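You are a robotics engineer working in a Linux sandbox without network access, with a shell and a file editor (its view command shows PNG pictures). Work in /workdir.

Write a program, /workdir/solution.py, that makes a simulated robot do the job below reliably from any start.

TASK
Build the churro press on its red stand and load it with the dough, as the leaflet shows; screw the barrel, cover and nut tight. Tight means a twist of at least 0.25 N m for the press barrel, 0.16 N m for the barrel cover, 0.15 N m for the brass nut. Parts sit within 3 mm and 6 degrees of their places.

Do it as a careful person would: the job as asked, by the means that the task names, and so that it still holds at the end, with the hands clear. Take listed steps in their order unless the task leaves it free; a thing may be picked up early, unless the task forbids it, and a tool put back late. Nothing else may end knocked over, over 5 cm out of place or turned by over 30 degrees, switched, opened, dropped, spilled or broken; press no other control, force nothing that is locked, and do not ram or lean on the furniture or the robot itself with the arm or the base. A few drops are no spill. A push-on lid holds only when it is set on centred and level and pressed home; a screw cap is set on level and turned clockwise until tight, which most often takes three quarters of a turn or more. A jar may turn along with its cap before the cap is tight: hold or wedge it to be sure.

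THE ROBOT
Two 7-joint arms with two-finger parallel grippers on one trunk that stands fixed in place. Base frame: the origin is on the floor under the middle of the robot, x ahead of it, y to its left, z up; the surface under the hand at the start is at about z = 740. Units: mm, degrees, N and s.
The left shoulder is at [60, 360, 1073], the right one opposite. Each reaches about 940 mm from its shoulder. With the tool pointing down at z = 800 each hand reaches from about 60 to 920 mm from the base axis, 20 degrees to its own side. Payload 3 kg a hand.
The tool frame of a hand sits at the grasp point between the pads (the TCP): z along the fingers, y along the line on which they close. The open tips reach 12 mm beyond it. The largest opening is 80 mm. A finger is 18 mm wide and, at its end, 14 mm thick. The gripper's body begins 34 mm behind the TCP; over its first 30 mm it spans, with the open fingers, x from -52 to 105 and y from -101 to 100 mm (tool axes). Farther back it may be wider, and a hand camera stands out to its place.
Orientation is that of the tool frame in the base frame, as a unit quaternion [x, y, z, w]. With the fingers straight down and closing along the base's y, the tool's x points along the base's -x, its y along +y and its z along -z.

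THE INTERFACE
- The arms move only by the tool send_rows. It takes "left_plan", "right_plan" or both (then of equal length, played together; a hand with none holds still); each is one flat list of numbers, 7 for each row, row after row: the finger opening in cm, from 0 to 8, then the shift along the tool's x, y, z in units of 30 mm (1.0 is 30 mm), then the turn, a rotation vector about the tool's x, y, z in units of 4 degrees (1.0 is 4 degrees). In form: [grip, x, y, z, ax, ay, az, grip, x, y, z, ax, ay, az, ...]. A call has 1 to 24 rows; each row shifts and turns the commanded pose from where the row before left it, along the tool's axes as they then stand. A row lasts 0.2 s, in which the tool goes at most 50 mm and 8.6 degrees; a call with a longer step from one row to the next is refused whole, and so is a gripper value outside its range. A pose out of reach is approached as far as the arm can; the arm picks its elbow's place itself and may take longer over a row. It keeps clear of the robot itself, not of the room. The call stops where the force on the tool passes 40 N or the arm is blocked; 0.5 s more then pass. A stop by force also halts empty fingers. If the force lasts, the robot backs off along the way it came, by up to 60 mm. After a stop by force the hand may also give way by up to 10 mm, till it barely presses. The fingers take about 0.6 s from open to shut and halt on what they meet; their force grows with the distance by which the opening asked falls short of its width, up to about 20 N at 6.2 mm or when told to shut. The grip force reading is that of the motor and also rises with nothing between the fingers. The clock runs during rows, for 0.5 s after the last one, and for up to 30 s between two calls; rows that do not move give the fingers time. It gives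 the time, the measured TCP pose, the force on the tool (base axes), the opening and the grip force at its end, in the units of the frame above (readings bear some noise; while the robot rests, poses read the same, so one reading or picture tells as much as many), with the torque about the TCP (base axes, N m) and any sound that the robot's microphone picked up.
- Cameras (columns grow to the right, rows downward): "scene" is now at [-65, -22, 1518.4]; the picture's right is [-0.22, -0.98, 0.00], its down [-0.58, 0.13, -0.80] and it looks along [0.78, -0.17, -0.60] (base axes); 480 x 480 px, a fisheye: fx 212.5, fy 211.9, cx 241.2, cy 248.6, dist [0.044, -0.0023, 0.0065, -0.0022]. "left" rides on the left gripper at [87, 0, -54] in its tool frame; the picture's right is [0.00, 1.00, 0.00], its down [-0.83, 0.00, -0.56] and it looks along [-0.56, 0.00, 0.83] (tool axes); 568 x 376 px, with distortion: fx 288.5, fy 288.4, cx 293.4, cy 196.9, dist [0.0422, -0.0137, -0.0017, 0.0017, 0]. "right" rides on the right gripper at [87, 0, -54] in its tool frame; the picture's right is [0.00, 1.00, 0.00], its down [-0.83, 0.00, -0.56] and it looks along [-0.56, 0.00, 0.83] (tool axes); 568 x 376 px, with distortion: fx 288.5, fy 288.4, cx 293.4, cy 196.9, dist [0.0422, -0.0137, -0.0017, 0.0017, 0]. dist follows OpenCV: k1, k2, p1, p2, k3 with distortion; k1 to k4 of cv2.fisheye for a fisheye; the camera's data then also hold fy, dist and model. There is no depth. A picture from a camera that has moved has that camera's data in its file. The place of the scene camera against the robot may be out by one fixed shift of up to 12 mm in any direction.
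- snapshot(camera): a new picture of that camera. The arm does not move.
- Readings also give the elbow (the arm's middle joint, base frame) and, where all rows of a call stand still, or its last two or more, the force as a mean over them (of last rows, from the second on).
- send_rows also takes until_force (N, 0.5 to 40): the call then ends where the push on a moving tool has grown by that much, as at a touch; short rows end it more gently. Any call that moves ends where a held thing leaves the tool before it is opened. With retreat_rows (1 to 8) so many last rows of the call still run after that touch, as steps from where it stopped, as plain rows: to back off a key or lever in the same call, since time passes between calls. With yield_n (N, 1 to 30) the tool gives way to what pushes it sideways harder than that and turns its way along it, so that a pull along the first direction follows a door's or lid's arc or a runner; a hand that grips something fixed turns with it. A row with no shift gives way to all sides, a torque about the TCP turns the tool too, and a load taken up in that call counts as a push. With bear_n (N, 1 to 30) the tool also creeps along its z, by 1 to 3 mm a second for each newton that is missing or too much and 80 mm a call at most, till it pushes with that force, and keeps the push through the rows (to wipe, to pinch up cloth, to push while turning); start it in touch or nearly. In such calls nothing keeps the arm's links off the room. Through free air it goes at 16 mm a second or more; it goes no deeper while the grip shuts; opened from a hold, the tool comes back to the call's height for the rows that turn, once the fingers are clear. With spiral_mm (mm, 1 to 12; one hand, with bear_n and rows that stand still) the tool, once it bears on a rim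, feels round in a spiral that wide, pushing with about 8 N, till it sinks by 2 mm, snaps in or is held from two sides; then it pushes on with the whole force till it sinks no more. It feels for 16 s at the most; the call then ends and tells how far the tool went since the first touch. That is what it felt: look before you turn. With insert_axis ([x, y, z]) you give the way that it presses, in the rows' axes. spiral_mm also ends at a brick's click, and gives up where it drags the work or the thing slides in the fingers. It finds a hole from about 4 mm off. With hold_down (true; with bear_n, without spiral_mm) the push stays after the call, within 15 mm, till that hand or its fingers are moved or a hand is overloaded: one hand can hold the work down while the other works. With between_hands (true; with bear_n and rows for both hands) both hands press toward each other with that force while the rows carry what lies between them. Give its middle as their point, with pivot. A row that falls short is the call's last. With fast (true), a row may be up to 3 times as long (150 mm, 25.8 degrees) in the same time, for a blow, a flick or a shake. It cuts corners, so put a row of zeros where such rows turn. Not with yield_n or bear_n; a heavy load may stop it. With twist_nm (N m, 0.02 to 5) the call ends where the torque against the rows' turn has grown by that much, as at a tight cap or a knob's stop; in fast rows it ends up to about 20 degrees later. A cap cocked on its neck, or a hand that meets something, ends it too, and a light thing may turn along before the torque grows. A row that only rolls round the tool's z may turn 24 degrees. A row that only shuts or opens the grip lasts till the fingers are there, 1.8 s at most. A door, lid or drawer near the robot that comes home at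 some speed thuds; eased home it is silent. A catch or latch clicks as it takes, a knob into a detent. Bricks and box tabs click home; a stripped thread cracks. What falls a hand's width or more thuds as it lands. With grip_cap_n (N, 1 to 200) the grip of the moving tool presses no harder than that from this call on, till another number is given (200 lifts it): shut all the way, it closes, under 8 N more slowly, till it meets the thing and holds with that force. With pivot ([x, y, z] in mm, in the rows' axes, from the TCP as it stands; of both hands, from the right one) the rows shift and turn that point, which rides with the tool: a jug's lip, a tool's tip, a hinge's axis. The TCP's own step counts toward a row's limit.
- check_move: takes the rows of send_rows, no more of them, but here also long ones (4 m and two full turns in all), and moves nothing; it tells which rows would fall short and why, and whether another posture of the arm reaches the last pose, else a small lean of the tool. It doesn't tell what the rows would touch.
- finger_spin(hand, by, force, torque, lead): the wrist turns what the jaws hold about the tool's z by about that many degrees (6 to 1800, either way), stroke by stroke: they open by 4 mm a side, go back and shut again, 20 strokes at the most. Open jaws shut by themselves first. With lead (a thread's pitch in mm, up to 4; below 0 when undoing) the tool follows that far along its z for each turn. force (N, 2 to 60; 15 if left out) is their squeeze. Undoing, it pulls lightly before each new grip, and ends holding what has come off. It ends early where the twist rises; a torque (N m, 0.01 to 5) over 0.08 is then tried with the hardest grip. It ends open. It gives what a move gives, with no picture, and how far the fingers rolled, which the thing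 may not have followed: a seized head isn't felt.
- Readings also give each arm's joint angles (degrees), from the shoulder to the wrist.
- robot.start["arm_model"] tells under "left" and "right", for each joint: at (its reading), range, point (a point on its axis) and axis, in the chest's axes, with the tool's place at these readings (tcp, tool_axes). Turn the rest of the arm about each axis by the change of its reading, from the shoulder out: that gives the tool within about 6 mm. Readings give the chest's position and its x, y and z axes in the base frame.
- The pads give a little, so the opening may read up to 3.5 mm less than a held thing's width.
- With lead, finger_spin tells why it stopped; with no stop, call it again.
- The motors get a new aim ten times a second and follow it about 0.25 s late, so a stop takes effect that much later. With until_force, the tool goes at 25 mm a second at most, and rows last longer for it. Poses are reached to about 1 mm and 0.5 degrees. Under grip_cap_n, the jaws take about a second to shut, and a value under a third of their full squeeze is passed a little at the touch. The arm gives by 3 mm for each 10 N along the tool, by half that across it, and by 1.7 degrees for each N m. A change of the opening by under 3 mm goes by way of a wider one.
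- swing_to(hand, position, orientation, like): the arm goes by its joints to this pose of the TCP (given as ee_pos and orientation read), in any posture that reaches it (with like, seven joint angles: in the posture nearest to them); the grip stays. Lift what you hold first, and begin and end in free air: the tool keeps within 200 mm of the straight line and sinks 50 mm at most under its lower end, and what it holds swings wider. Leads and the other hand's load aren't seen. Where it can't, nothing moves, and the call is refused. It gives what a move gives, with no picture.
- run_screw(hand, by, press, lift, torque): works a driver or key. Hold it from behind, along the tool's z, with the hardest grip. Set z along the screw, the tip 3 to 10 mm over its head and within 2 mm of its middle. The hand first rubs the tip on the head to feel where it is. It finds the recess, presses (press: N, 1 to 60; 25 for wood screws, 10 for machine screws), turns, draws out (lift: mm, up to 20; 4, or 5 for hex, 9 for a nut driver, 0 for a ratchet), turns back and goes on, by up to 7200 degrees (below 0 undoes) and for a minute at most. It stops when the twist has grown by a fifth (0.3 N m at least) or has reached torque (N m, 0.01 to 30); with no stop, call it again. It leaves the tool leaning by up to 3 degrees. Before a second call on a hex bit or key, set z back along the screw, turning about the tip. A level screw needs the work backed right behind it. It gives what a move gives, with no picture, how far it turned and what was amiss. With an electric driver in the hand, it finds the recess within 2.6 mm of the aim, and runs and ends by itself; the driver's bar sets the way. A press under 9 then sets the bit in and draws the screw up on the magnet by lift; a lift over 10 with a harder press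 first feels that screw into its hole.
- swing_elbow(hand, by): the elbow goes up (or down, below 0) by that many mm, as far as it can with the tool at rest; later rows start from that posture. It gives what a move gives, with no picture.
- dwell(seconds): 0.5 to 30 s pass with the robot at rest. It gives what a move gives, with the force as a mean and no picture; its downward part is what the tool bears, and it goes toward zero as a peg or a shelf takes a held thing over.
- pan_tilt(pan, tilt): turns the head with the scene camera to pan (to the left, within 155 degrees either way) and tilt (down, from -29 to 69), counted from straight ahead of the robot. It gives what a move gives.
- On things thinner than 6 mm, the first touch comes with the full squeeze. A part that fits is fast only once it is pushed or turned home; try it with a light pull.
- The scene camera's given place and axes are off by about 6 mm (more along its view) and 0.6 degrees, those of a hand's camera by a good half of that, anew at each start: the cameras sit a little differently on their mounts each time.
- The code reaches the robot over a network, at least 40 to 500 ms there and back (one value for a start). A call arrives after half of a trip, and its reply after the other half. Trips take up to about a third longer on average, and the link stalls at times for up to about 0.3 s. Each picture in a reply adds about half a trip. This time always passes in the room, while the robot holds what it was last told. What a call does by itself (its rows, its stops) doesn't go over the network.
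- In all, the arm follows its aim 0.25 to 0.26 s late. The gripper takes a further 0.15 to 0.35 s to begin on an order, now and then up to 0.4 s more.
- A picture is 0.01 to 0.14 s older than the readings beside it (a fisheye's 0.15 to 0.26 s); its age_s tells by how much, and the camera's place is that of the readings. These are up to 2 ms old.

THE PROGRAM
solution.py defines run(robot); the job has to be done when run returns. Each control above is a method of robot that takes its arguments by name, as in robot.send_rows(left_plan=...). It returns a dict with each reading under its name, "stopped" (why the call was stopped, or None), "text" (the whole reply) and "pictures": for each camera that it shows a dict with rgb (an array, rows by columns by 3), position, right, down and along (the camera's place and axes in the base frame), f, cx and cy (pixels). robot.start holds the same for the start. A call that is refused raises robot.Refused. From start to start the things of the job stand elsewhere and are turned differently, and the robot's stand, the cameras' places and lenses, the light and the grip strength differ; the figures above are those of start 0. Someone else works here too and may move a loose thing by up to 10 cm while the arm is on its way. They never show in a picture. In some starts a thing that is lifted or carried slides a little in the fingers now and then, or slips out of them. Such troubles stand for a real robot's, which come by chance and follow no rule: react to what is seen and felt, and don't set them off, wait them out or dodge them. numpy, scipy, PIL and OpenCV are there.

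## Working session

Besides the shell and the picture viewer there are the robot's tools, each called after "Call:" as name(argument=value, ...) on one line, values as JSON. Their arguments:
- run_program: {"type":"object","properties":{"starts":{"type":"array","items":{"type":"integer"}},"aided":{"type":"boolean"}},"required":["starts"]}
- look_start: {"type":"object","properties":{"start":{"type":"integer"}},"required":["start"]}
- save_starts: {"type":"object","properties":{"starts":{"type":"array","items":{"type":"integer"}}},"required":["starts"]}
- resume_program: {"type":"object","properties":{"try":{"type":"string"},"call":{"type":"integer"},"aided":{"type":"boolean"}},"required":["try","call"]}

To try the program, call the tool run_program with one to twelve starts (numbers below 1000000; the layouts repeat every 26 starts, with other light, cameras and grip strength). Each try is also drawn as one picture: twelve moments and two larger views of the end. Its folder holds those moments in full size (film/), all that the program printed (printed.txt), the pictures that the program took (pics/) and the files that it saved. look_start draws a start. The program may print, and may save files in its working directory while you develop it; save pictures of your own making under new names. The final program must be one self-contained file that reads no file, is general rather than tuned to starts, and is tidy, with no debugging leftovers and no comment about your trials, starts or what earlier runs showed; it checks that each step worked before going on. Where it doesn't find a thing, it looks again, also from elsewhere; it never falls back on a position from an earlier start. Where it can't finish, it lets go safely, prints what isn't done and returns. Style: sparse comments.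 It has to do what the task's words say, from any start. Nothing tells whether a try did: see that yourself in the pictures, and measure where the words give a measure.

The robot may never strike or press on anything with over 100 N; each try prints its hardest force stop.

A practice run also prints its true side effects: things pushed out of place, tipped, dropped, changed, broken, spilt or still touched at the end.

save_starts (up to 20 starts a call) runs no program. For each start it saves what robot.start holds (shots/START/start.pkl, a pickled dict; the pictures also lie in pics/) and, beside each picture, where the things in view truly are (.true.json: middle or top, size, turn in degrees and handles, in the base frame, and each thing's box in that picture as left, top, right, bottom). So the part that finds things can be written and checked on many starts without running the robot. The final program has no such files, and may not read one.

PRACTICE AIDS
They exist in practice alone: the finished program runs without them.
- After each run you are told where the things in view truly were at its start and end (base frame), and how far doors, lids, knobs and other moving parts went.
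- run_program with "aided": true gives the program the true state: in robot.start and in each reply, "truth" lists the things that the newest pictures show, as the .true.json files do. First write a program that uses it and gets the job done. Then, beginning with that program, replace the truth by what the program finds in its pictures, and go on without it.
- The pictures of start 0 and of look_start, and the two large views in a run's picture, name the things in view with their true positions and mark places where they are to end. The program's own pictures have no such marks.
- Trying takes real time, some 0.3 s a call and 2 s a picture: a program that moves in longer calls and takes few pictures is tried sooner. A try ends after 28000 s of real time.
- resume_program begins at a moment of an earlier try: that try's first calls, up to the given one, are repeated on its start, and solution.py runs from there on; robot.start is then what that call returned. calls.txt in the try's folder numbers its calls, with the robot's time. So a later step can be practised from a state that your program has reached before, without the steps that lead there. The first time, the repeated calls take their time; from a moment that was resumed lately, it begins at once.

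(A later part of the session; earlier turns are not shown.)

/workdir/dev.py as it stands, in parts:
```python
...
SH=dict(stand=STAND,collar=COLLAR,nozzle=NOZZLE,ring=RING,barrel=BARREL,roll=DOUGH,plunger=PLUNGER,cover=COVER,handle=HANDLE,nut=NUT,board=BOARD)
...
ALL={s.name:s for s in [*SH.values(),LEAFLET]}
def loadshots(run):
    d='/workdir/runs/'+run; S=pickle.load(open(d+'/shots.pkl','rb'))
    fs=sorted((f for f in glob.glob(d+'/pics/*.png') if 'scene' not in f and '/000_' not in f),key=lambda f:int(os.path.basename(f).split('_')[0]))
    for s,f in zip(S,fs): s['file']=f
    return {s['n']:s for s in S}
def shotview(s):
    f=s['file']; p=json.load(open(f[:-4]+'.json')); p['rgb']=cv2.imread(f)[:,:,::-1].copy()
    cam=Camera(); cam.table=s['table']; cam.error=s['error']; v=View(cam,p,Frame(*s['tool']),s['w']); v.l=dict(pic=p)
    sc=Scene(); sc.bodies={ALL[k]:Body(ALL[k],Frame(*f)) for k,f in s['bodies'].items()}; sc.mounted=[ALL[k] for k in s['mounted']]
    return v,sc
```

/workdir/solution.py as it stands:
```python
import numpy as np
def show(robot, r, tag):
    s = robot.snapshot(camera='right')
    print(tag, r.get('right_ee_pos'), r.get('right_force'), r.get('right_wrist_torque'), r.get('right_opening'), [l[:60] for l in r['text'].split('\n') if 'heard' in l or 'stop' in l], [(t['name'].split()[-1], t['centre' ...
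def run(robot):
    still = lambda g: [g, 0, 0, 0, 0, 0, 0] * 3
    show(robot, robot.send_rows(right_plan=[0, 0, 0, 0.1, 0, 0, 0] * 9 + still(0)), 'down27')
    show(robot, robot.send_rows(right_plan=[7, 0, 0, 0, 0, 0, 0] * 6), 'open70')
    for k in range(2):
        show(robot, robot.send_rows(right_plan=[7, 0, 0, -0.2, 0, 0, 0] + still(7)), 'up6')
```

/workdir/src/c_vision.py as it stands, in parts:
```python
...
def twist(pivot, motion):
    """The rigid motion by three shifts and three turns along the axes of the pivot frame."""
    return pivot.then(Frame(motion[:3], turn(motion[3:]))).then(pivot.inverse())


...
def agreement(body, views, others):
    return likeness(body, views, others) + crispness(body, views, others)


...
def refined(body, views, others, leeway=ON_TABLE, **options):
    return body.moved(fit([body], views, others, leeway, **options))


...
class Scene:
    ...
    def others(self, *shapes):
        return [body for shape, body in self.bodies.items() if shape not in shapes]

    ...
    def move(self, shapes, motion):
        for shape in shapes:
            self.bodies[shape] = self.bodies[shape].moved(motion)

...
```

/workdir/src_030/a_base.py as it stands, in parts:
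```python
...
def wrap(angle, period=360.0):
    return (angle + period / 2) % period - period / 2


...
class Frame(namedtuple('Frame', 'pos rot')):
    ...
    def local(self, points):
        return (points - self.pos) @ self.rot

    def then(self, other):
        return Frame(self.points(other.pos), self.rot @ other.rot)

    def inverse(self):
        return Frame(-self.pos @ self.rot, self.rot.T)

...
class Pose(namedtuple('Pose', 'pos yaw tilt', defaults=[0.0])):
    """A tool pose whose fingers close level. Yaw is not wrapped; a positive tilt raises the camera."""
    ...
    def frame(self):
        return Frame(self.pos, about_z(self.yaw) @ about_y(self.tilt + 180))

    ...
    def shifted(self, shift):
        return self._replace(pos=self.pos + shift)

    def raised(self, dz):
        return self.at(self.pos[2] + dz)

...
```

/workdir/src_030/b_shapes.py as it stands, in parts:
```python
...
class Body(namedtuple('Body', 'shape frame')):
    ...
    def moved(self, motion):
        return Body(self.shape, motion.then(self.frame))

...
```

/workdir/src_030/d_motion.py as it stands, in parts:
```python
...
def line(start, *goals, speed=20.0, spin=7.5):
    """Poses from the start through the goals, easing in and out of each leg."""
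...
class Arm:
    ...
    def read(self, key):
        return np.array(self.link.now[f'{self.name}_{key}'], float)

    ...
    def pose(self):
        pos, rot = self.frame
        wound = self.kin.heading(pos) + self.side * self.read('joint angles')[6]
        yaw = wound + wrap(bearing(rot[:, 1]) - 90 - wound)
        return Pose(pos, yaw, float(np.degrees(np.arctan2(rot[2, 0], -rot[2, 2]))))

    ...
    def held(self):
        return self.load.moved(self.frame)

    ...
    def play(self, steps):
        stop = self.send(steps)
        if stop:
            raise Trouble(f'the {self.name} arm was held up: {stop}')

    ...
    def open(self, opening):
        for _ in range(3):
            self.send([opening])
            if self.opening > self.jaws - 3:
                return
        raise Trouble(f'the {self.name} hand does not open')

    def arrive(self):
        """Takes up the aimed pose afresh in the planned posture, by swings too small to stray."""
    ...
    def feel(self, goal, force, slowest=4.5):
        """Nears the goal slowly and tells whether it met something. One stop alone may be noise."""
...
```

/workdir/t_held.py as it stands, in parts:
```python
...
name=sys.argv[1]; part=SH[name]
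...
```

```bash
cd /workdir && cat > exp_rim.py <<'E'


def run(robot):
    job = Job(robot); arm = job.arms[1]
    def show(tag):
        s = robot.snapshot(camera='right')
        b = [(np.round(np.array(t['centre']) - arm.pose.pos, 1).tolist(), t['tilt']) for t in s.get('truth') or [] if t['name'].endswith('barrel')]
        print(tag, arm.pose.pos.round(1), arm.read('force'), arm.opening, b)
    arm.move(arm.aim.raised(DZ))
    arm.play([0]); show('shut')
    arm.move(arm.aim.raised(6), arm.aim.raised(49)); show('up')
    arm.move(Pose(vec(620.3, 20.4, 931.1 + DZ), 220.0), speed=30); arm.arrive(); show('over')
    arm.move(arm.aim.raised(10)); show('over')
    arm.feel(arm.aim.at(890 + DZ), force=4, slowest=1.2); show('touch')
    arm.open(70); show('open')
    arm.move(arm.aim.raised(6)); show('up6')
    arm.move(arm.aim.raised(6)); show('up6')
E
(cat src/[a-f]_*.py; echo "DZ=9"; cat exp_rim.py) > solution.py
```

```text
(no output)
```

Call:
resume_program(try="031_start14", call=100, aided=true)

```text
start 14: the program ran to its end; ended at 230 s after 21 calls; force stops 0; side effects: none; picture: runs/041_start14/film.png
truly, at the start (base frame, mm): press stand middle [620.0, 20.0, 772.0], turned -90.0 degrees; nozzle collar middle [544.0, 229.0, 753.0], turned -93.0 degrees; star nozzle middle [764.0, 372.0, 747.0], turned 91.0 degrees; sealing ring middle [363.0, 115.0, 743.0], turned -48.0 degrees; dough roll middle [497.0, 46.0, 769.0], turned 77.0 degrees; press plunger middle [671.0, -127.0, 808.0], turned 138.0 degrees; wooden handle middle [449.0, -142.0, 747.0], turned 136.0 degrees; press barrel middle [746.0, -8.0, 797.0], turned -96.0 degrees; barrel cover middle [625.0, -354.0, 752.0], turned 61.0 degrees; brass nut middle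 [643.0, -202.0, 750.0], turned -23.0 degrees; dough board middle [660.0, 320.0, 746.0], turned -90.0 degrees
truly, at the end (base frame, mm): press stand middle [620.0, 20.0, 772.0], turned -90.0 degrees; nozzle collar middle [620.0, 21.0, 799.0], turned -90.0 degrees; star nozzle middle [620.0, 21.0, 815.0], turned 90.0 degrees; sealing ring middle [620.0, 20.0, 801.0], turned -89.0 degrees; dough roll middle [497.0, 46.0, 769.0], turned 77.0 degrees; press plunger middle [671.0, -127.0, 808.0], turned 138.0 degrees; wooden handle middle [449.0, -142.0, 747.0], turned 136.0 degrees; press barrel middle [782.0, -25.0, 770.0], turned 125.0 degrees; barrel cover middle [625.0, -354.0, 752.0], turned 61.0 degrees; brass nut middle [643.0, -202.0, 750.0], turned -23.0 degrees; churro press leaflet middle [931.0, -56.0, 873.0], turned -97.0 degrees; dough board middle [660.0, 320.0, 746.0], turned -90.0 degrees
shut [747.4  -7.2 837.9] [-0.5 -0.6 -0.7] 57.4 [([-0.4, 0.2, -40.9], 0)]
up [746.3  -6.2 886.4] [ 0.5 -0.1 -1.9] 57.4 [([-0.3, 0.2, -41.4], 0)]
over [620.1  19.9 939.6] [ 0.8 -0.2 -2.2] 57.5 [([12.9, 11.1, -36.6], 20)]
over [620.4  20.5 949.1] [ 0.4 -0.8 -2. ] 57.5 [([12.6, 10.5, -37.1], 20)]
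touch [620.   19.5 922.6] [-0.7  0.3 -2.4] 57.5 [([13.0, 10.5, -36.6], 20)]
open [620.   19.5 922.8] [-0.5 -0.7  0.1] 69.5 [([104.0, 48.5, -142.8], 95)]
up6 [620.2  19.7 929.4] [-0.1 -0.4  0.3] 69.5 [([161.8, -44.7, -159.4], 89)]
up6 [620.   19.5 935.2] [0.1 0.3 0. ] 69.5 [([162.0, -44.5, -165.2], 89)]
```

```bash
cd /workdir && python - <<'E'
s=open('exp_rim.py').read()
s=s.replace("    arm.move(Pose(vec(620.3, 20.4, 931.1 + DZ), 220.0), speed=30); arm.arrive(); show('over')\n","""    steps = line(arm.aim, Pose(vec(620.3, 20.4, 941.1 + DZ), 220.0), speed=30)
    arm.play(steps[:24]); show('mid'); arm.play(steps[24:]); show('end'); arm.arrive(); show('over')
""")
open('exp_rim.py','w').write(s)
E
(cat src/[a-f]_*.py; echo "DZ=-7"; cat exp_rim.py) > solution.py
```

```text
(no output)
```

Call:
resume_program(try="031_start14", call=100, aided=true)

```text
start 14: the program ran to its end; ended at 233 s after 23 calls; force stops 0; side effects: none; picture: runs/042_start14/film.png
truly, at the start (base frame, mm): press stand middle [620.0, 20.0, 772.0], turned -90.0 degrees; nozzle collar middle [544.0, 229.0, 753.0], turned -93.0 degrees; star nozzle middle [764.0, 372.0, 747.0], turned 91.0 degrees; sealing ring middle [363.0, 115.0, 743.0], turned -48.0 degrees; dough roll middle [497.0, 46.0, 769.0], turned 77.0 degrees; press plunger middle [671.0, -127.0, 808.0], turned 138.0 degrees; wooden handle middle [449.0, -142.0, 747.0], turned 136.0 degrees; press barrel middle [746.0, -8.0, 797.0], turned -96.0 degrees; barrel cover middle [625.0, -354.0, 752.0], turned 61.0 degrees; brass nut middle [643.0, -202.0, 750.0], turned -23.0 degrees; dough board middle [660.0, 320.0, 746.0], turned -90.0 degrees
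truly, at the end (base frame, mm): press stand middle [620.0, 20.0, 772.0], turned -90.0 degrees; nozzle collar middle [620.0, 20.0, 799.0], turned -89.0 degrees; sealing ring middle [621.0, 20.0, 801.0], turned -88.0 degrees; dough roll middle [497.0, 46.0, 769.0], turned 77.0 degrees; press plunger middle [671.0, -127.0, 808.0], turned 138.0 degrees; wooden handle middle [449.0, -142.0, 747.0], turned 136.0 degrees; press barrel middle [620.0, 20.0, 867.0], turned 169.0 degrees; barrel cover middle [625.0, -354.0, 752.0], turned 61.0 degrees; brass nut middle [643.0, -202.0, 750.0], turned -23.0 degrees; churro press leaflet middle [930.0, -56.0, 873.0], turned -97.0 degrees; dough board middle [660.0, 320.0, 746.0], turned -90.0 degrees
shut [747.5  -7.7 821.9] [ 0.9  0.6 -0.4] 57.6 [([-0.5, 0.7, -24.9], 0)]
up [746.4  -6.7 870.8] [-0.4  0.  -1.9] 57.6 [([-0.4, 0.7, -24.8], 0)]
mid [663.4   9.7 910.1] [ 0.9 -0.6 -0.9] 57.6 [([0.6, -0.7, -25.1], 0)]
end [620.1  20.7 931.6] [-0.7  0.1 -3.1] 57.6 [([-0.1, 0.3, -24.6], 0)]
over [620.3  20.6 934.4] [-0.8  0.2 -1.3] 57.6 [([0.7, 0.4, -24.4], 0)]
over [620.4  20.5 942.9] [ 0.6  0.2 -2.9] 57.6 [([0.6, 0.5, -24.9], 0)]
touch [620.   19.5 892.4] [ 0.  -0.3 -3.1] 57.6 [([0.0, 0.5, -25.4], 1)]
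open [620.3  19.9 892.8] [-0.4  0.4  0.2] 69.7 [([-0.3, 0.1, -25.8], 0)]
up6 [620.1  20.2 898. ] [ 0.8 -0.3 -0.1] 69.7 [([-0.1, -0.2, -31.0], 0)]
up6 [620.2  20.  904.3] [-0.6  0.1 -0.8] 69.7 [([-0.2, 0.0, -37.3], 0)]
```

```bash
cd /workdir && cat > exp_rim.py <<'E'


def run(robot):
    job = Job(robot); arm = job.arms[1]
    def truth():
        s = robot.snapshot(camera='right')
        t = [t for t in s.get('truth') or [] if t['name'].endswith('barrel')]
        return (np.array(t[0]['centre']), t[0]['tilt']) if t else (None, None)
    home = vec(760, -20, 0)
    c, t = truth()
    for cycle in range(CYCLES):
        dz = DZ[cycle % len(DZ)]
        arm.move(Pose(vec(c[:2], 880), -45.0)); arm.move(Pose(vec(c[:2], 829 + dz), -45.0))
        arm.play([0]); w0 = arm.opening
        arm.move(arm.aim.raised(6), arm.aim.raised(49))
        arm.move(Pose(vec(640, 20, 945), 60.0), Pose(vec(home[:2], 880), -45.0), speed=30)
        c, t = truth()
        if c is None or c[2] < 800: print(cycle, 'dz', dz, 'dropped', c); return
        rel = arm.frame.local(c); w1 = arm.opening
        if t > 2:
            arm.move(arm.aim._replace(tilt=float(np.degrees(np.arctan2(rel[0], rel[2])))))
            c2, t2 = truth(); print('  levelled', t2)
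        arm.feel(arm.aim.at(815), force=4, slowest=2)
        arm.open(80); arm.move(arm.aim.raised(6)); arm.play([80, 80, 80]); f = arm.read('force')
        arm.move(arm.aim.raised(20)); 
        c, t3 = truth()
        print(cycle, 'dz', dz, 'rel', rel.round(0), 'tilt', t, 'w', w0, w1, 'after', f, c, t3)
        if c is None or t3 > 3 or c[2] > 800: return
        arm.move(arm.aim.at(880))
E
(cat src/[a-f]_*.py; echo "DZ=[9];CYCLES=24"; cat exp_rim.py) > solution.py
```

```text
(no output)
```

Call:
resume_program(try="031_start14", call=100, aided=true)

```text
start 14: the program ran to its end; ended at 811 s after 364 calls; force stops 0; side effects: none; picture: runs/043_start14/film.png
truly, at the start (base frame, mm): press stand middle [620.0, 20.0, 772.0], turned -90.0 degrees; nozzle collar middle [544.0, 229.0, 753.0], turned -93.0 degrees; star nozzle middle [764.0, 372.0, 747.0], turned 91.0 degrees; sealing ring middle [363.0, 115.0, 743.0], turned -48.0 degrees; dough roll middle [497.0, 46.0, 769.0], turned 77.0 degrees; press plunger middle [671.0, -127.0, 808.0], turned 138.0 degrees; wooden handle middle [449.0, -142.0, 747.0], turned 136.0 degrees; press barrel middle [746.0, -8.0, 797.0], turned -96.0 degrees; barrel cover middle [625.0, -354.0, 752.0], turned 61.0 degrees; brass nut middle [643.0, -202.0, 750.0], turned -23.0 degrees; dough board middle [660.0, 320.0, 746.0], turned -90.0 degrees
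truly, at the end (base frame, mm): press stand middle [620.0, 20.0, 772.0], turned -90.0 degrees; nozzle collar middle [620.0, 21.0, 799.0], turned -90.0 degrees; star nozzle middle [620.0, 21.0, 815.0], turned 86.0 degrees; dough roll middle [497.0, 46.0, 769.0], turned 77.0 degrees; press plunger middle [671.0, -127.0, 808.0], turned 138.0 degrees; wooden handle middle [449.0, -142.0, 747.0], turned 136.0 degrees; press barrel middle [760.0, -19.0, 797.0], turned -103.0 degrees; barrel cover middle [625.0, -354.0, 752.0], turned 61.0 degrees; brass nut middle [643.0, -202.0, 750.0], turned -23.0 degrees; churro press leaflet middle [930.0, -56.0, 873.0], turned -97.0 degrees; dough board middle [660.0, 320.0, 746.0], turned -90.0 degrees
0 dz 9 rel [-1.  0. 40.] tilt 0 w 57.7 57.7 after [-0.4 -0.1  0.3] [761. -21. 797.] 0
1 dz 9 rel [-0.  0. 42.] tilt 1 w 57.5 57.5 after [-0.7 -0.3  1. ] [760. -20. 797.] 0
2 dz 9 rel [ 2.  0. 42.] tilt 0 w 57.4 57.4 after [-0.3  0.  -0.5] [760. -19. 797.] 0
3 dz 9 rel [-1. -0. 41.] tilt 0 w 57.6 57.6 after [-0.4  0.2  0.7] [760. -20. 797.] 0
4 dz 9 rel [-0. -0. 40.] tilt 0 w 57.6 57.6 after [ 0.4 -0.7 -0.3] [760. -20. 797.] 0
5 dz 9 rel [ 0.  0. 40.] tilt 0 w 57.8 57.8 after [-0.3  0.5  0.9] [760. -21. 797.] 0
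6 dz 9 rel [-1.  0. 44.] tilt 0 w 57.4 57.4 after [-0.2  0.2  0. ] [761. -22. 797.] 0
7 dz 9 rel [-0.  1. 41.] tilt 0 w 57.4 57.4 after [ 0.  -0.6  0.1] [760. -20. 797.] 0
8 dz 9 rel [-0.  0. 41.] tilt 0 w 57.7 57.7 after [-0.4 -0.6 -1. ] [760. -21. 797.] 0
9 dz 9 rel [ 1.  0. 42.] tilt 0 w 57.3 57.3 after [-0.2 -0.2 -0.5] [759. -20. 797.] 0
10 dz 9 rel [-3. -0. 43.] tilt 0 w 57.5 56.7 after [0.  0.3 0.6] [756. -26. 797.] 0
11 dz 9 rel [-0.  0. 40.] tilt 0 w 57.3 57.3 after [-0.3 -0.1  1.4] [760. -21. 797.] 0
12 dz 9 rel [-1.  0. 40.] tilt 0 w 56.9 56.9 after [-0.8  0.3  0.7] [760. -19. 797.] 0
13 dz 9 rel [ 1.  0. 41.] tilt 0 w 56.8 56.8 after [ 0.3  0.3 -0.2] [759. -20. 797.] 0
14 dz 9 rel [-1.  0. 42.] tilt 1 w 56.9 56.9 after [ 0.3 -0.1  0.1] [761. -20. 797.] 0
15 dz 9 rel [-1. -1. 41.] tilt 0 w 56.7 56.7 after [ 0.2 -1.1  0.3] [760. -20. 797.] 0
16 dz 9 rel [ 0.  0. 41.] tilt 0 w 56.9 56.9 after [-0.2  0.  -0.6] [760. -21. 797.] 0
17 dz 9 rel [ 1. -0. 41.] tilt 0 w 56.9 56.9 after [ 0.3  0.3 -0.1] [759. -20. 797.] 0
18 dz 9 rel [-0. -0. 41.] tilt 0 w 57.0 57.0 after [-0.6 -0.3 -0.6] [760. -19. 797.] 0
19 dz 9 rel [ 0. -0. 41.] tilt 0 w 56.8 56.8 after [-0.5 -0.3  0.5] [761. -20. 797.] 0
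20 dz 9 rel [ 1. -0. 44.] tilt 0 w 56.8 57.0 after [0.4 0.5 0.8] [762. -16. 797.] 0
21 dz 9 rel [-0.  0. 42.] tilt 0 w 57.4 57.4 after [ 0.1 -0.2 -0.3] [761. -21. 797.] 0
22 dz 9 rel [ 1.  1. 41.] tilt 0 w 57.4 57.4 after [-0.2 -1.1 -0.4] [759. -20. 797.] 0
23 dz 9 rel [ 0.  0. 40.] tilt 0 w 57.1 57.1 after [1.1 0.  0.1] [760. -19. 797.] 0
```

```bash
cd /workdir && (cat src/[a-f]_*.py; echo "DZ=[-7.5];CYCLES=36"; cat exp_rim.py) > solution.py
```

```text
(no output)
```

Call:
resume_program(try="031_start14", call=100, aided=true)

```text
start 14: the program ran to its end; ended at 1180 s after 545 calls; force stops 0; side effects: none; picture: runs/044_start14/film.png
truly, at the start (base frame, mm): press stand middle [620.0, 20.0, 772.0], turned -90.0 degrees; nozzle collar middle [544.0, 229.0, 753.0], turned -93.0 degrees; star nozzle middle [764.0, 372.0, 747.0], turned 91.0 degrees; sealing ring middle [363.0, 115.0, 743.0], turned -48.0 degrees; dough roll middle [497.0, 46.0, 769.0], turned 77.0 degrees; press plunger middle [671.0, -127.0, 808.0], turned 138.0 degrees; wooden handle middle [449.0, -142.0, 747.0], turned 136.0 degrees; press barrel middle [746.0, -8.0, 797.0], turned -96.0 degrees; barrel cover middle [625.0, -354.0, 752.0], turned 61.0 degrees; brass nut middle [643.0, -202.0, 750.0], turned -23.0 degrees; dough board middle [660.0, 320.0, 746.0], turned -90.0 degrees
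truly, at the end (base frame, mm): press stand middle [620.0, 20.0, 772.0], turned -90.0 degrees; nozzle collar middle [620.0, 21.0, 799.0], turned -90.0 degrees; star nozzle middle [620.0, 21.0, 815.0], turned 86.0 degrees; dough roll middle [497.0, 46.0, 769.0], turned 77.0 degrees; press plunger middle [671.0, -127.0, 808.0], turned 138.0 degrees; wooden handle middle [449.0, -142.0, 747.0], turned 136.0 degrees; press barrel middle [760.0, -20.0, 797.0], turned -101.0 degrees; barrel cover middle [625.0, -354.0, 752.0], turned 61.0 degrees; brass nut middle [643.0, -202.0, 750.0], turned -23.0 degrees; churro press leaflet middle [930.0, -56.0, 873.0], turned -97.0 degrees; dough board middle [660.0, 320.0, 746.0], turned -90.0 degrees
7.5 rel [ 1.  0. 25.] tilt 0 w 57.0 57.0 after [-0.1  0.4 -0.4] [760. -19. 797.] 0
9 dz -7.5 rel [-0.  0. 26.] tilt 0 w 56.7 56.7 after [ 0.2 -0.4 -0.4] [761. -21. 797.] 0
10 dz -7.5 rel [-0.  0. 25.] tilt 0 w 56.9 56.9 after [ 0.3 -0.2  0. ] [759. -19. 797.] 0
11 dz -7.5 rel [ 1. -0. 43.] tilt 1 w 56.7 57.1 after [-0.5 -0.2 -0.4] [768. -18. 797.] 0
12 dz -7.5 rel [ 1. -0. 26.] tilt 0 w 57.5 57.5 after [-0.2  0.  -0.6] [760. -19. 797.] 0
13 dz -7.5 rel [ 1. -0. 24.] tilt 0 w 57.6 57.6 after [-0.7  0.7  0.2] [760. -20. 797.] 0
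14 dz -7.5 rel [ 1. -1. 24.] tilt 0 w 57.9 57.9 after [0.2 0.1 0.5] [759. -19. 797.] 0
15 dz -7.5 rel [-0.  0. 24.] tilt 0 w 57.5 57.5 after [-0.4 -0.2  0.3] [760. -20. 797.] 0
16 dz -7.5 rel [ 0. -1. 23.] tilt 0 w 57.5 57.5 after [-0.5  1.1  0.2] [761. -20. 797.] 0
17 dz -7.5 rel [-1. -0. 25.] tilt 0 w 57.5 57.5 after [-0.9 -0.7 -1. ] [760. -21. 797.] 0
18 dz -7.5 rel [ 0.  0. 26.] tilt 0 w 57.3 57.3 after [1.  0.  1.6] [760. -20. 797.] 0
19 dz -7.5 rel [-0. -0. 43.] tilt 0 w 57.5 57.5 after [-0.9  0.   0.5] [762. -20. 797.] 0
20 dz -7.5 rel [-0.  0. 23.] tilt 0 w 57.4 57.4 after [ 0.1  0.  -0.5] [759. -20. 797.] 0
21 dz -7.5 rel [-0.  1. 26.] tilt 0 w 57.7 57.7 after [-0.8  0.  -0.2] [760. -20. 797.] 0
22 dz -7.5 rel [-0. -1. 26.] tilt 1 w 57.5 57.5 after [ 0.1  0.2 -0.1] [760. -21. 797.] 0
23 dz -7.5 rel [-1.  0. 25.] tilt 0 w 57.7 57.5 after [-0.1  0.2 -0.8] [761. -21. 797.] 0
24 dz -7.5 rel [ 0. -1. 25.] tilt 0 w 57.3 57.3 after [ 0.8  0.9 -1. ] [760. -19. 797.] 0
25 dz -7.5 rel [-0. -1. 25.] tilt 0 w 57.4 57.4 after [0.3 0.  0.1] [762. -21. 797.] 0
26 dz -7.5 rel [ 1.  1. 24.] tilt 0 w 57.2 57.2 after [-0.3  0.9  0.3] [759. -20. 797.] 0
27 dz -7.5 rel [-0.  0. 23.] tilt 0 w 56.9 56.9 after [ 0.5 -0.5 -0.3] [761. -20. 797.] 0
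28 dz -7.5 rel [ 1.  1. 24.] tilt 0 w 56.5 56.5 after [-0.9  0.2 -0.2] [759. -20. 797.] 0
29 dz -7.5 rel [-0.  1. 25.] tilt 0 w 56.9 56.9 after [-0.1  0.1  0.3] [761. -20. 797.] 0
30 dz -7.5 rel [-0. -0. 26.] tilt 0 w 56.8 56.8 after [0.2 0.9 0.2] [760. -20. 797.] 0
31 dz -7.5 rel [-1. -1. 23.] tilt 0 w 56.9 56.9 after [-0.5 -0.1  0.3] [760. -21. 797.] 0
32 dz -7.5 rel [-1.  0. 25.] tilt 0 w 56.9 56.7 after [-0.8 -1.   0.7] [760. -20. 797.] 0
33 dz -7.5 rel [-2. -0. 25.] tilt 0 w 56.8 56.8 after [-0.3  1.  -0.3] [762. -21. 797.] 0
34 dz -7.5 rel [ 1. -0. 25.] tilt 0 w 56.7 56.7 after [ 0.5  0.2 -0.1] [760. -20. 797.] 0
35 dz -7.5 rel [ 0.  1. 25.] tilt 0 w 56.8 56.8 after [-0.1 -0.5 -0.5] [760. -20. 797.] 0
```

```bash
cd /workdir && head -9 runs/044_start14/printed.txt
```

```text
0 dz -7.5 rel [ 0. -0. 23.] tilt 1 w 57.7 57.7 after [-0.4 -0.1  0.3] [760. -20. 797.] 0
1 dz -7.5 rel [-0.  0. 26.] tilt 0 w 57.3 57.3 after [-0.5 -0.8  0.4] [760. -20. 797.] 0
2 dz -7.5 rel [ 2.  0. 43.] tilt 0 w 57.4 57.3 after [0.  0.4 0.1] [758. -22. 797.] 0
3 dz -7.5 rel [-3.  0. 43.] tilt 0 w 57.0 56.5 after [-0.5 -0.5  1. ] [764. -18. 797.] 0
4 dz -7.5 rel [-0.  0. 23.] tilt 0 w 57.0 56.7 after [0.8 0.4 0. ] [760. -20. 797.] 0
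5 dz -7.5 rel [ 0.  0. 23.] tilt 0 w 56.9 56.9 after [-0.2  0.2  0.5] [760. -20. 797.] 0
6 dz -7.5 rel [-0.  0. 25.] tilt 0 w 56.9 56.9 after [ 0.2 -0.5  0.6] [761. -21. 797.] 0
7 dz -7.5 rel [ 1. -0. 24.] tilt 0 w 56.9 56.9 after [ 1.  -0.1 -0.4] [760. -20. 797.] 0
8 dz -7.5 rel [ 1.  0. 25.] tilt 0 w 57.0 57.0 after [-0.1  0.4 -0.4] [760. -19. 797.] 0
```

```bash
cd /workdir && export OMP_NUM_THREADS=1 OPENBLAS_NUM_THREADS=1 && cat t_held.py && cat > t_held2.py <<'E'
from dev import *
from multiprocessing import Pool
IN_HAND=vec(3,0.3,5,0.5,8,8)
def tracked(body,view,others):
    def refit(trial,rough): return refined(trial,[view],others,IN_HAND,rough=rough,fine=(3,2),pivot=view.tool)
    usual=refined(body,[view],others,SNUG/2,rough=(),fine=(4,2))
    s0=agreement(usual,[view],others)
    trials=[body.shifted(-UP*slid).moved(twist(view.tool,vec(0,0,0,0,a,0))) for slid in range(0,25,4) for a in (0,-10,10,-20,20)]
    sc=[agreement(t,[view],others) for t in trials]
    best=[refit(trials[i],(9,6,4)) for i in {0,*np.argsort(sc)[-4:]}]
    s=[agreement(t,[view],others) for t in best]
    return s0,max(s),best[int(np.argmax(s))]
def one(run):
    out=[]
    try: S=loadshots(run)
    except Exception: return out
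    for n,s in S.items():
        if not s.get('held') or 'file' not in s: continue
        sh=ALL[s['held']]; t=[t for t in s['truth'] if SH.get(t['name'].split()[-1]) is sh]
        if not t: continue
        t=t[0]; v,sc=shotview(s); b=sc.bodies[sh]; o=sc.others(sh)
        t0=time.time(); s0,s1,f=tracked(b,v,o)
        L=lambda d:(d@v.tool.rot).round(0)
        m=b.frame.inverse().then(f.frame)
        out.append('%-7s %s#%d s0 %.2f s1 %.2f gain %.2f | true d%s t%d | belief lean %.0f | fit d%s lean %.0f dyaw %.0f true dyaw %.0f (%.1fs)'%(sh.name.split()[-1],run,n,s0,s1,s1-s0,L(np.array(t['centre'])-b.middle),t['tilt'],b.frame.lean,L(f.middle-b.middle),f.frame.lean,wrap(f.frame.yaw-b.frame.yaw,180),wrap(t['yaw']-b.frame.yaw,180)*bool(sh.period),time.time()-t0))
    return out
if __name__=='__main__':
    with Pool(2) as p: R=sum(p.map(one,sys.argv[1:],1),[])
    open('held.txt','w').write('\n'.join(sorted(R))+'\n')
E
time python t_held2.py $(ls runs | grep -E "^0(28|29|30|31)") 024_start12 024_start2 024_start20 024_start15; wc -l held.txt; python - <<'E'
import re,collections,numpy as np
D=collections.defaultdict(list)
for l in open('/workdir/held.txt'):
    p=l.split(); D[p[0]].append((float(p[3]),float(p[5]),float(p[7])))
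for k,v in D.items():
    v=np.array(v); print(k,len(v),'s0',np.percentile(v[:,0],[0,5,25,50,100]).round(2),'gain',np.percentile(v[:,2],[50,75,90,95,100]).round(2))
E
```

```text
from dev import *
name=sys.argv[1]; part=SH[name]
for run in sys.argv[2:]:
    run=os.path.basename(run)
    if not os.path.exists(f'runs/{run}/shots.pkl'): continue
    for n,s in loadshots(run).items():
        if s.get('held')!=part.name: continue
        t=[t for t in s['truth'] if t['name'].split()[-1]==name]
        if not t: continue
        t=t[0]; v,sc=shotview(s); b=sc.bodies[part]; o=sc.others(part)
        f=refined(b,[v],o,vec(2,2,2,4,4,10),rough=(12,8,5),fine=(3,2,2))
        print(run,n,'grip %d'%wrap(b.frame.yaw-bearing(v.tool.rot[:,1]),180),'before',(b.middle-t['centre']).round(1),'%.1f'%wrap(b.frame.yaw-t['yaw'],180),'A%.2f'%agreement(b,[v],o),'| after',(f.middle-t['centre']).round(1),'%.1f'%wrap(f.frame.yaw-t['yaw'],180),'l%.1f/%d'%(f.frame.lean,t['tilt']),'A%.2f'%agreement(f,[v],o))
225 held.txt
barrel 31 s0 [0.   0.04 0.19 1.01 1.35] gain [0.21 0.37 0.44 1.08 1.11]
collar 31 s0 [0.4  0.42 0.94 1.05 1.18] gain [0.03 0.08 0.44 0.5  0.78]
cover 15 s0 [0.95 1.11 1.21 1.25 1.36] gain [0.11 0.22 0.23 0.24 0.27]
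dough 27 s0 [0.56 0.63 0.86 1.03 1.4 ] gain [0.06 0.18 0.36 0.46 0.82]
handle 19 s0 [0.82 0.86 1.28 1.45 1.63] gain [0.03 0.07 0.46 0.48 0.51]
nozzle 29 s0 [0.57 0.81 1.27 1.36 1.54] gain [0.15 0.18 0.21 0.22 0.3 ]
nut 24 s0 [0.48 0.58 0.64 0.88 1.47] gain [0.1  0.34 0.44 0.48 0.58]
plunger 24 s0 [1.18 1.19 1.24 1.3  1.53] gain [0.   0.02 0.05 0.06 0.09]
ring 25 s0 [0.35 0.48 0.93 1.07 1.47] gain [0.44 0.55 0.88 0.98 1.06]
real	1m35.199s
user	3m2.746s
sys	0m0.534s
```

```bash
cd /workdir && awk '$8>0.25 || $4<0.7' held.txt | sed -E 's/ +/ /g; s/_start/s/; s/\[ /[/g; s/\.\]/]/g; s/\. / /g; s/ \([0-9.]+s\)//; s/belief //' | cut -c1-150
```

```text
barrel 024s12#142 s0 0.44 s1 1.51 gain 1.07 | true d[-0 -0 12] t0 | lean 0 | fit d[0 0 12] lean 0 dyaw -2 true dyaw 0
barrel 024s12#150 s0 0.43 s1 1.52 gain 1.09 | true d[-0 -1 11] t0 | lean 0 | fit d[-0 -0 12] lean 0 dyaw 1 true dyaw 0
barrel 024s12#158 s0 0.30 s1 1.41 gain 1.11 | true d[2 -0 11] t2 | lean 0 | fit d[2 0 11] lean 2 dyaw 0 true dyaw 0
barrel 030s11#206 s0 0.84 s1 1.20 gain 0.36 | true d[-1 -1 -0] t0 | lean 0 | fit d[0 0 -2] lean 1 dyaw -0 true dyaw 0
barrel 031s14#110 s0 1.01 s1 1.28 gain 0.27 | true d[1 -0 2] t0 | lean 0 | fit d[1 1 2] lean 0 dyaw -3 true dyaw 0
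barrel 031s14#179 s0 0.05 s1 0.49 gain 0.44 | true d[-3 -1 14] t70 | lean 91 | fit d[-2 0 13] lean 70 dyaw 16 true dyaw -0
barrel 031s14#194 s0 0.00 s1 0.26 gain 0.26 | true d[-2 -0 3] t85 | lean 90 | fit d[0 -1 -0] lean 90 dyaw 1 true dyaw 0
barrel 031s14#208 s0 0.03 s1 0.45 gain 0.43 | true d[-3 -0 11] t72 | lean 90 | fit d[-2 0 11] lean 72 dyaw 0 true dyaw 0
barrel 031s14#214 s0 0.08 s1 0.43 gain 0.35 | true d[-3 -0 12] t72 | lean 89 | fit d[-2 0 12] lean 72 dyaw 11 true dyaw 0
barrel 031s14#223 s0 0.06 s1 0.44 gain 0.39 | true d[-3 1 11] t73 | lean 90 | fit d[-2 0 11] lean 73 dyaw 46 true dyaw -0
barrel 031s14#230 s0 0.06 s1 0.43 gain 0.37 | true d[-3 0 10] t74 | lean 90 | fit d[-1 0 11] lean 73 dyaw 0 true dyaw 0
barrel 031s14#237 s0 0.06 s1 0.45 gain 0.39 | true d[-3 0 12] t74 | lean 90 | fit d[-2 0 11] lean 74 dyaw -0 true dyaw 0
barrel 031s14#243 s0 0.07 s1 0.40 gain 0.33 | true d[-2 -1 11] t74 | lean 90 | fit d[-2 0 11] lean 76 dyaw -0 true dyaw 0
barrel 031s25#113 s0 0.73 s1 1.10 gain 0.37 | true d[1 0 0] t0 | lean 0 | fit d[-0 -0 1] lean 1 dyaw -2 true dyaw 0
collar 030s6#43 s0 0.61 s1 0.86 gain 0.25 | true d[-0 -1 0] t0 | lean 0 | fit d[-2 -0 0] lean 1 dyaw 1 true dyaw -0
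collar 031s25#56 s0 0.57 s1 1.01 gain 0.44 | true d[-0 -0 -0] t0 | lean 0 | fit d[-2 -0 0] lean 1 dyaw 0 true dyaw -0
collar 031s8#100 s0 0.43 s1 1.21 gain 0.78 | true d[0 -0 7] t8 | lean 0 | fit d[-0 0 7] lean 8 dyaw 3 true dyaw 4
collar 031s8#111 s0 0.40 s1 0.90 gain 0.50 | true d[0 -0 7] t18 | lean 0 | fit d[-0 1 7] lean 17 dyaw -1 true dyaw -3
collar 031s8#160 s0 0.56 s1 1.06 gain 0.50 | true d[3 0 -1] t3 | lean 0 | fit d[2 1 -2] lean 2 dyaw -4 true dyaw -4
collar 031s8#171 s0 0.40 s1 0.78 gain 0.38 | true d[2 0 0] t22 | lean 1 | fit d[-4 -0 1] lean 11 dyaw 4 true dyaw -1
cover 031s22#215 s0 1.21 s1 1.48 gain 0.27 | true d[0 -1 -0] t0 | lean 0 | fit d[-1 -1 1] lean 8 dyaw -3 true dyaw 0
dough 030s11#273 s0 0.58 s1 1.08 gain 0.50 | true d[0 0 1] t1 | lean 0 | fit d[2 -0 0] lean 2 dyaw 1 true dyaw 0
dough 030s16#318 s0 1.29 s1 1.57 gain 0.29 | true d[0 -0 0] t180 | lean 0 | fit d[-0 -0 -1] lean 7 dyaw 0 true dyaw -0
dough 030s16#362 s0 0.56 s1 0.93 gain 0.37 | true d[3 -0 -3] t173 | lean 0 | fit d[3 0 -2] lean 3 dyaw -3 true dyaw 0
dough 031s10#296 s0 0.99 s1 1.35 gain 0.36 | true d[-0 0 1] t1 | lean 0 | fit d[1 0 2] lean 1 dyaw -1 true dyaw 0
dough 031s18#213 s0 0.76 s1 1.58 gain 0.82 | true d[0 0 0] t0 | lean 0 | fit d[-0 -1 -2] lean 6 dyaw 4 true dyaw -0
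handle 024s2#254 s0 0.86 s1 1.36 gain 0.51 | true d[1 0 3] t0 | lean 0 | fit d[-0 0 2] lean 0 dyaw -0 true dyaw 0
handle 024s20#335 s0 0.82 s1 1.28 gain 0.45 | true d[1 -0 0] t0 | lean 0 | fit d[0 -0 -1] lean 1 dyaw 1 true dyaw -0
handle 031s23#269 s0 1.03 s1 1.51 gain 0.48 | true d[0 0 -0] t0 | lean 0 | fit d[-1 -0 -1] lean 1 dyaw -0 true dyaw -0
nozzle 029s11#131 s0 0.57 s1 0.87 gain 0.30 | true d[-0 -0 0] t16 | lean 0 | fit d[-1 -0 -1] lean 4 dyaw -1 true dyaw 0
nut 024s12#502 s0 0.62 s1 1.10 gain 0.48 | true d[1 -0 -1] t0 | lean 0 | fit d[1 0 -1] lean 12 dyaw -1 true dyaw 0
nut 024s2#272 s0 0.73 s1 1.06 gain 0.33 | true d[2 -0 -2] t1 | lean 0 | fit d[1 0 -0] lean 12 dyaw -0 true dyaw 0
nut 030s11#537 s0 0.62 s1 1.01 gain 0.39 | true d[-0 0 -1] t1 | lean 0 | fit d[-2 0 -1] lean 3 dyaw 0 true dyaw -0
nut 030s16#700 s0 0.58 s1 1.16 gain 0.58 | true d[2 0 -2] t46 | lean 0 | fit d[0 0 -2] lean 11 dyaw 1 true dyaw -0
nut 030s16#758 s0 0.64 s1 0.88 gain 0.24 | true d[2 2 -4] t86 | lean 0 | fit d[-2 0 1] lean 18 dyaw 2 true dyaw 0
nut 030s16#766 s0 0.58 s1 0.84 gain 0.26 | true d[2 1 -4] t86 | lean 0 | fit d[-2 0 1] lean 18 dyaw 1 true dyaw 0
nut 030s16#775 s0 0.48 s1 0.89 gain 0.41 | true d[2 1 -3] t87 | lean 0 | fit d[-4 1 3] lean 21 dyaw 9 true dyaw 0
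nut 030s6#494 s0 0.67 s1 1.03 gain 0.36 | true d[1 -0 -1] t0 | lean 0 | fit d[-6 -1 3] lean 19 dyaw -6 true dyaw 0
nut 031s22#273 s0 0.62 s1 1.08 gain 0.46 | true d[2 -0 -1] t0 | lean 0 | fit d[2 -0 1] lean 16 dyaw 1 true dyaw 0
ring 024s15#135 s0 0.93 s1 1.51 gain 0.59 | true d[0 0 -2] t1 | lean 0 | fit d[-1 -1 -2] lean 2 dyaw -3 true dyaw -0
ring 024s2#117 s0 1.07 s1 1.51 gain 0.44 | true d[-0 0 -1] t0 | lean 0 | fit d[1 -0 -1] lean 1 dyaw 2 true dyaw -0
ring 024s20#157 s0 0.88 s1 1.44 gain 0.56 | true d[1 -1 -1] t0 | lean 0 | fit d[-1 -0 -1] lean 2 dyaw -1 true dyaw 0
ring 029s11#161 s0 1.12 s1 1.49 gain 0.38 | true d[-0 0 -1] t0 | lean 0 | fit d[-0 -0 -2] lean 1 dyaw -1 true dyaw -0
ring 029s5#156 s0 0.96 s1 1.40 gain 0.44 | true d[1 0 -0] t0 | lean 0 | fit d[-1 0 -1] lean 1 dyaw 3 true dyaw -0
ring 030s11#163 s0 1.14 s1 1.46 gain 0.32 | true d[1 0 -0] t1 | lean 0 | fit d[0 -1 -1] lean 2 dyaw -2 true dyaw -0
ring 030s11#189 s0 1.39 s1 1.69 gain 0.30 | true d[-1 -0 0] t1 | lean 0 | fit d[-0 0 -1] lean 1 dyaw 2 true dyaw -0
ring 030s16#217 s0 0.54 s1 1.44 gain 0.90 | true d[-1 -0 -1] t2 | lean 0 | fit d[-1 -0 -3] lean 2 dyaw 7 true dyaw -0
ring 030s5#130 s0 1.13 s1 1.42 gain 0.29 | true d[0 0 -1] t0 | lean 0 | fit d[-1 0 -0] lean 1 dyaw -1 true dyaw -0
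ring 030s5#154 s0 1.02 s1 1.48 gain 0.46 | true d[1 0 -0] t2 | lean 0 | fit d[0 -0 -1] lean 2 dyaw -2 true dyaw -0
ring 030s6#108 s0 0.35 s1 1.41 gain 1.06 | true d[0 0 -1] t1 | lean 0 | fit d[-1 0 -2] lean 1 dyaw 1 true dyaw 0
ring 031s10#236 s0 1.07 s1 1.42 gain 0.35 | true d[-1 -0 -1] t0 | lean 0 | fit d[-1 -0 -1] lean 1 dyaw 0 true dyaw 0
ring 031s18#134 s0 0.87 s1 1.42 gain 0.55 | true d[-0 -0 -1] t1 | lean 0 | fit d[0 0 -2] lean 1 dyaw 0 true dyaw -0
ring 031s19#93 s0 1.04 s1 1.51 gain 0.47 | true d[0 -0 -1] t0 | lean 0 | fit d[-1 -0 -1] lean 2 dyaw -1 true dyaw -0
ring 031s21#102 s0 1.10 s1 1.52 gain 0.42 | true d[0 -0 -0] t0 | lean 0 | fit d[-1 0 -1] lean 2 dyaw 1 true dyaw 0
ring 031s22#89 s0 1.02 s1 1.54 gain 0.52 | true d[0 -0 -1] t0 | lean 0 | fit d[-1 -0 -1] lean 1 dyaw -1 true dyaw 0
ring 031s23#81 s0 0.63 s1 1.48 gain 0.86 | true d[1 0 -2] t1 | lean 0 | fit d[-1 0 -2] lean 2 dyaw -2 true dyaw -0
ring 031s25#94 s0 0.46 s1 1.46 gain 1.00 | true d[-1 -0 -1] t0 | lean 0 | fit d[-2 -1 -1] lean 2 dyaw 0 true dyaw -0
ring 031s3#88 s0 0.93 s1 1.43 gain 0.50 | true d[1 0 -0] t0 | lean 0 | fit d[-0 0 -2] lean 1 dyaw 2 true dyaw 0
ring 031s4#96 s0 1.12 s1 1.55 gain 0.43 | true d[1 0 -1] t0 | lean 0 | fit d[1 0 -1] lean 2 dyaw 2 true dyaw -0
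```

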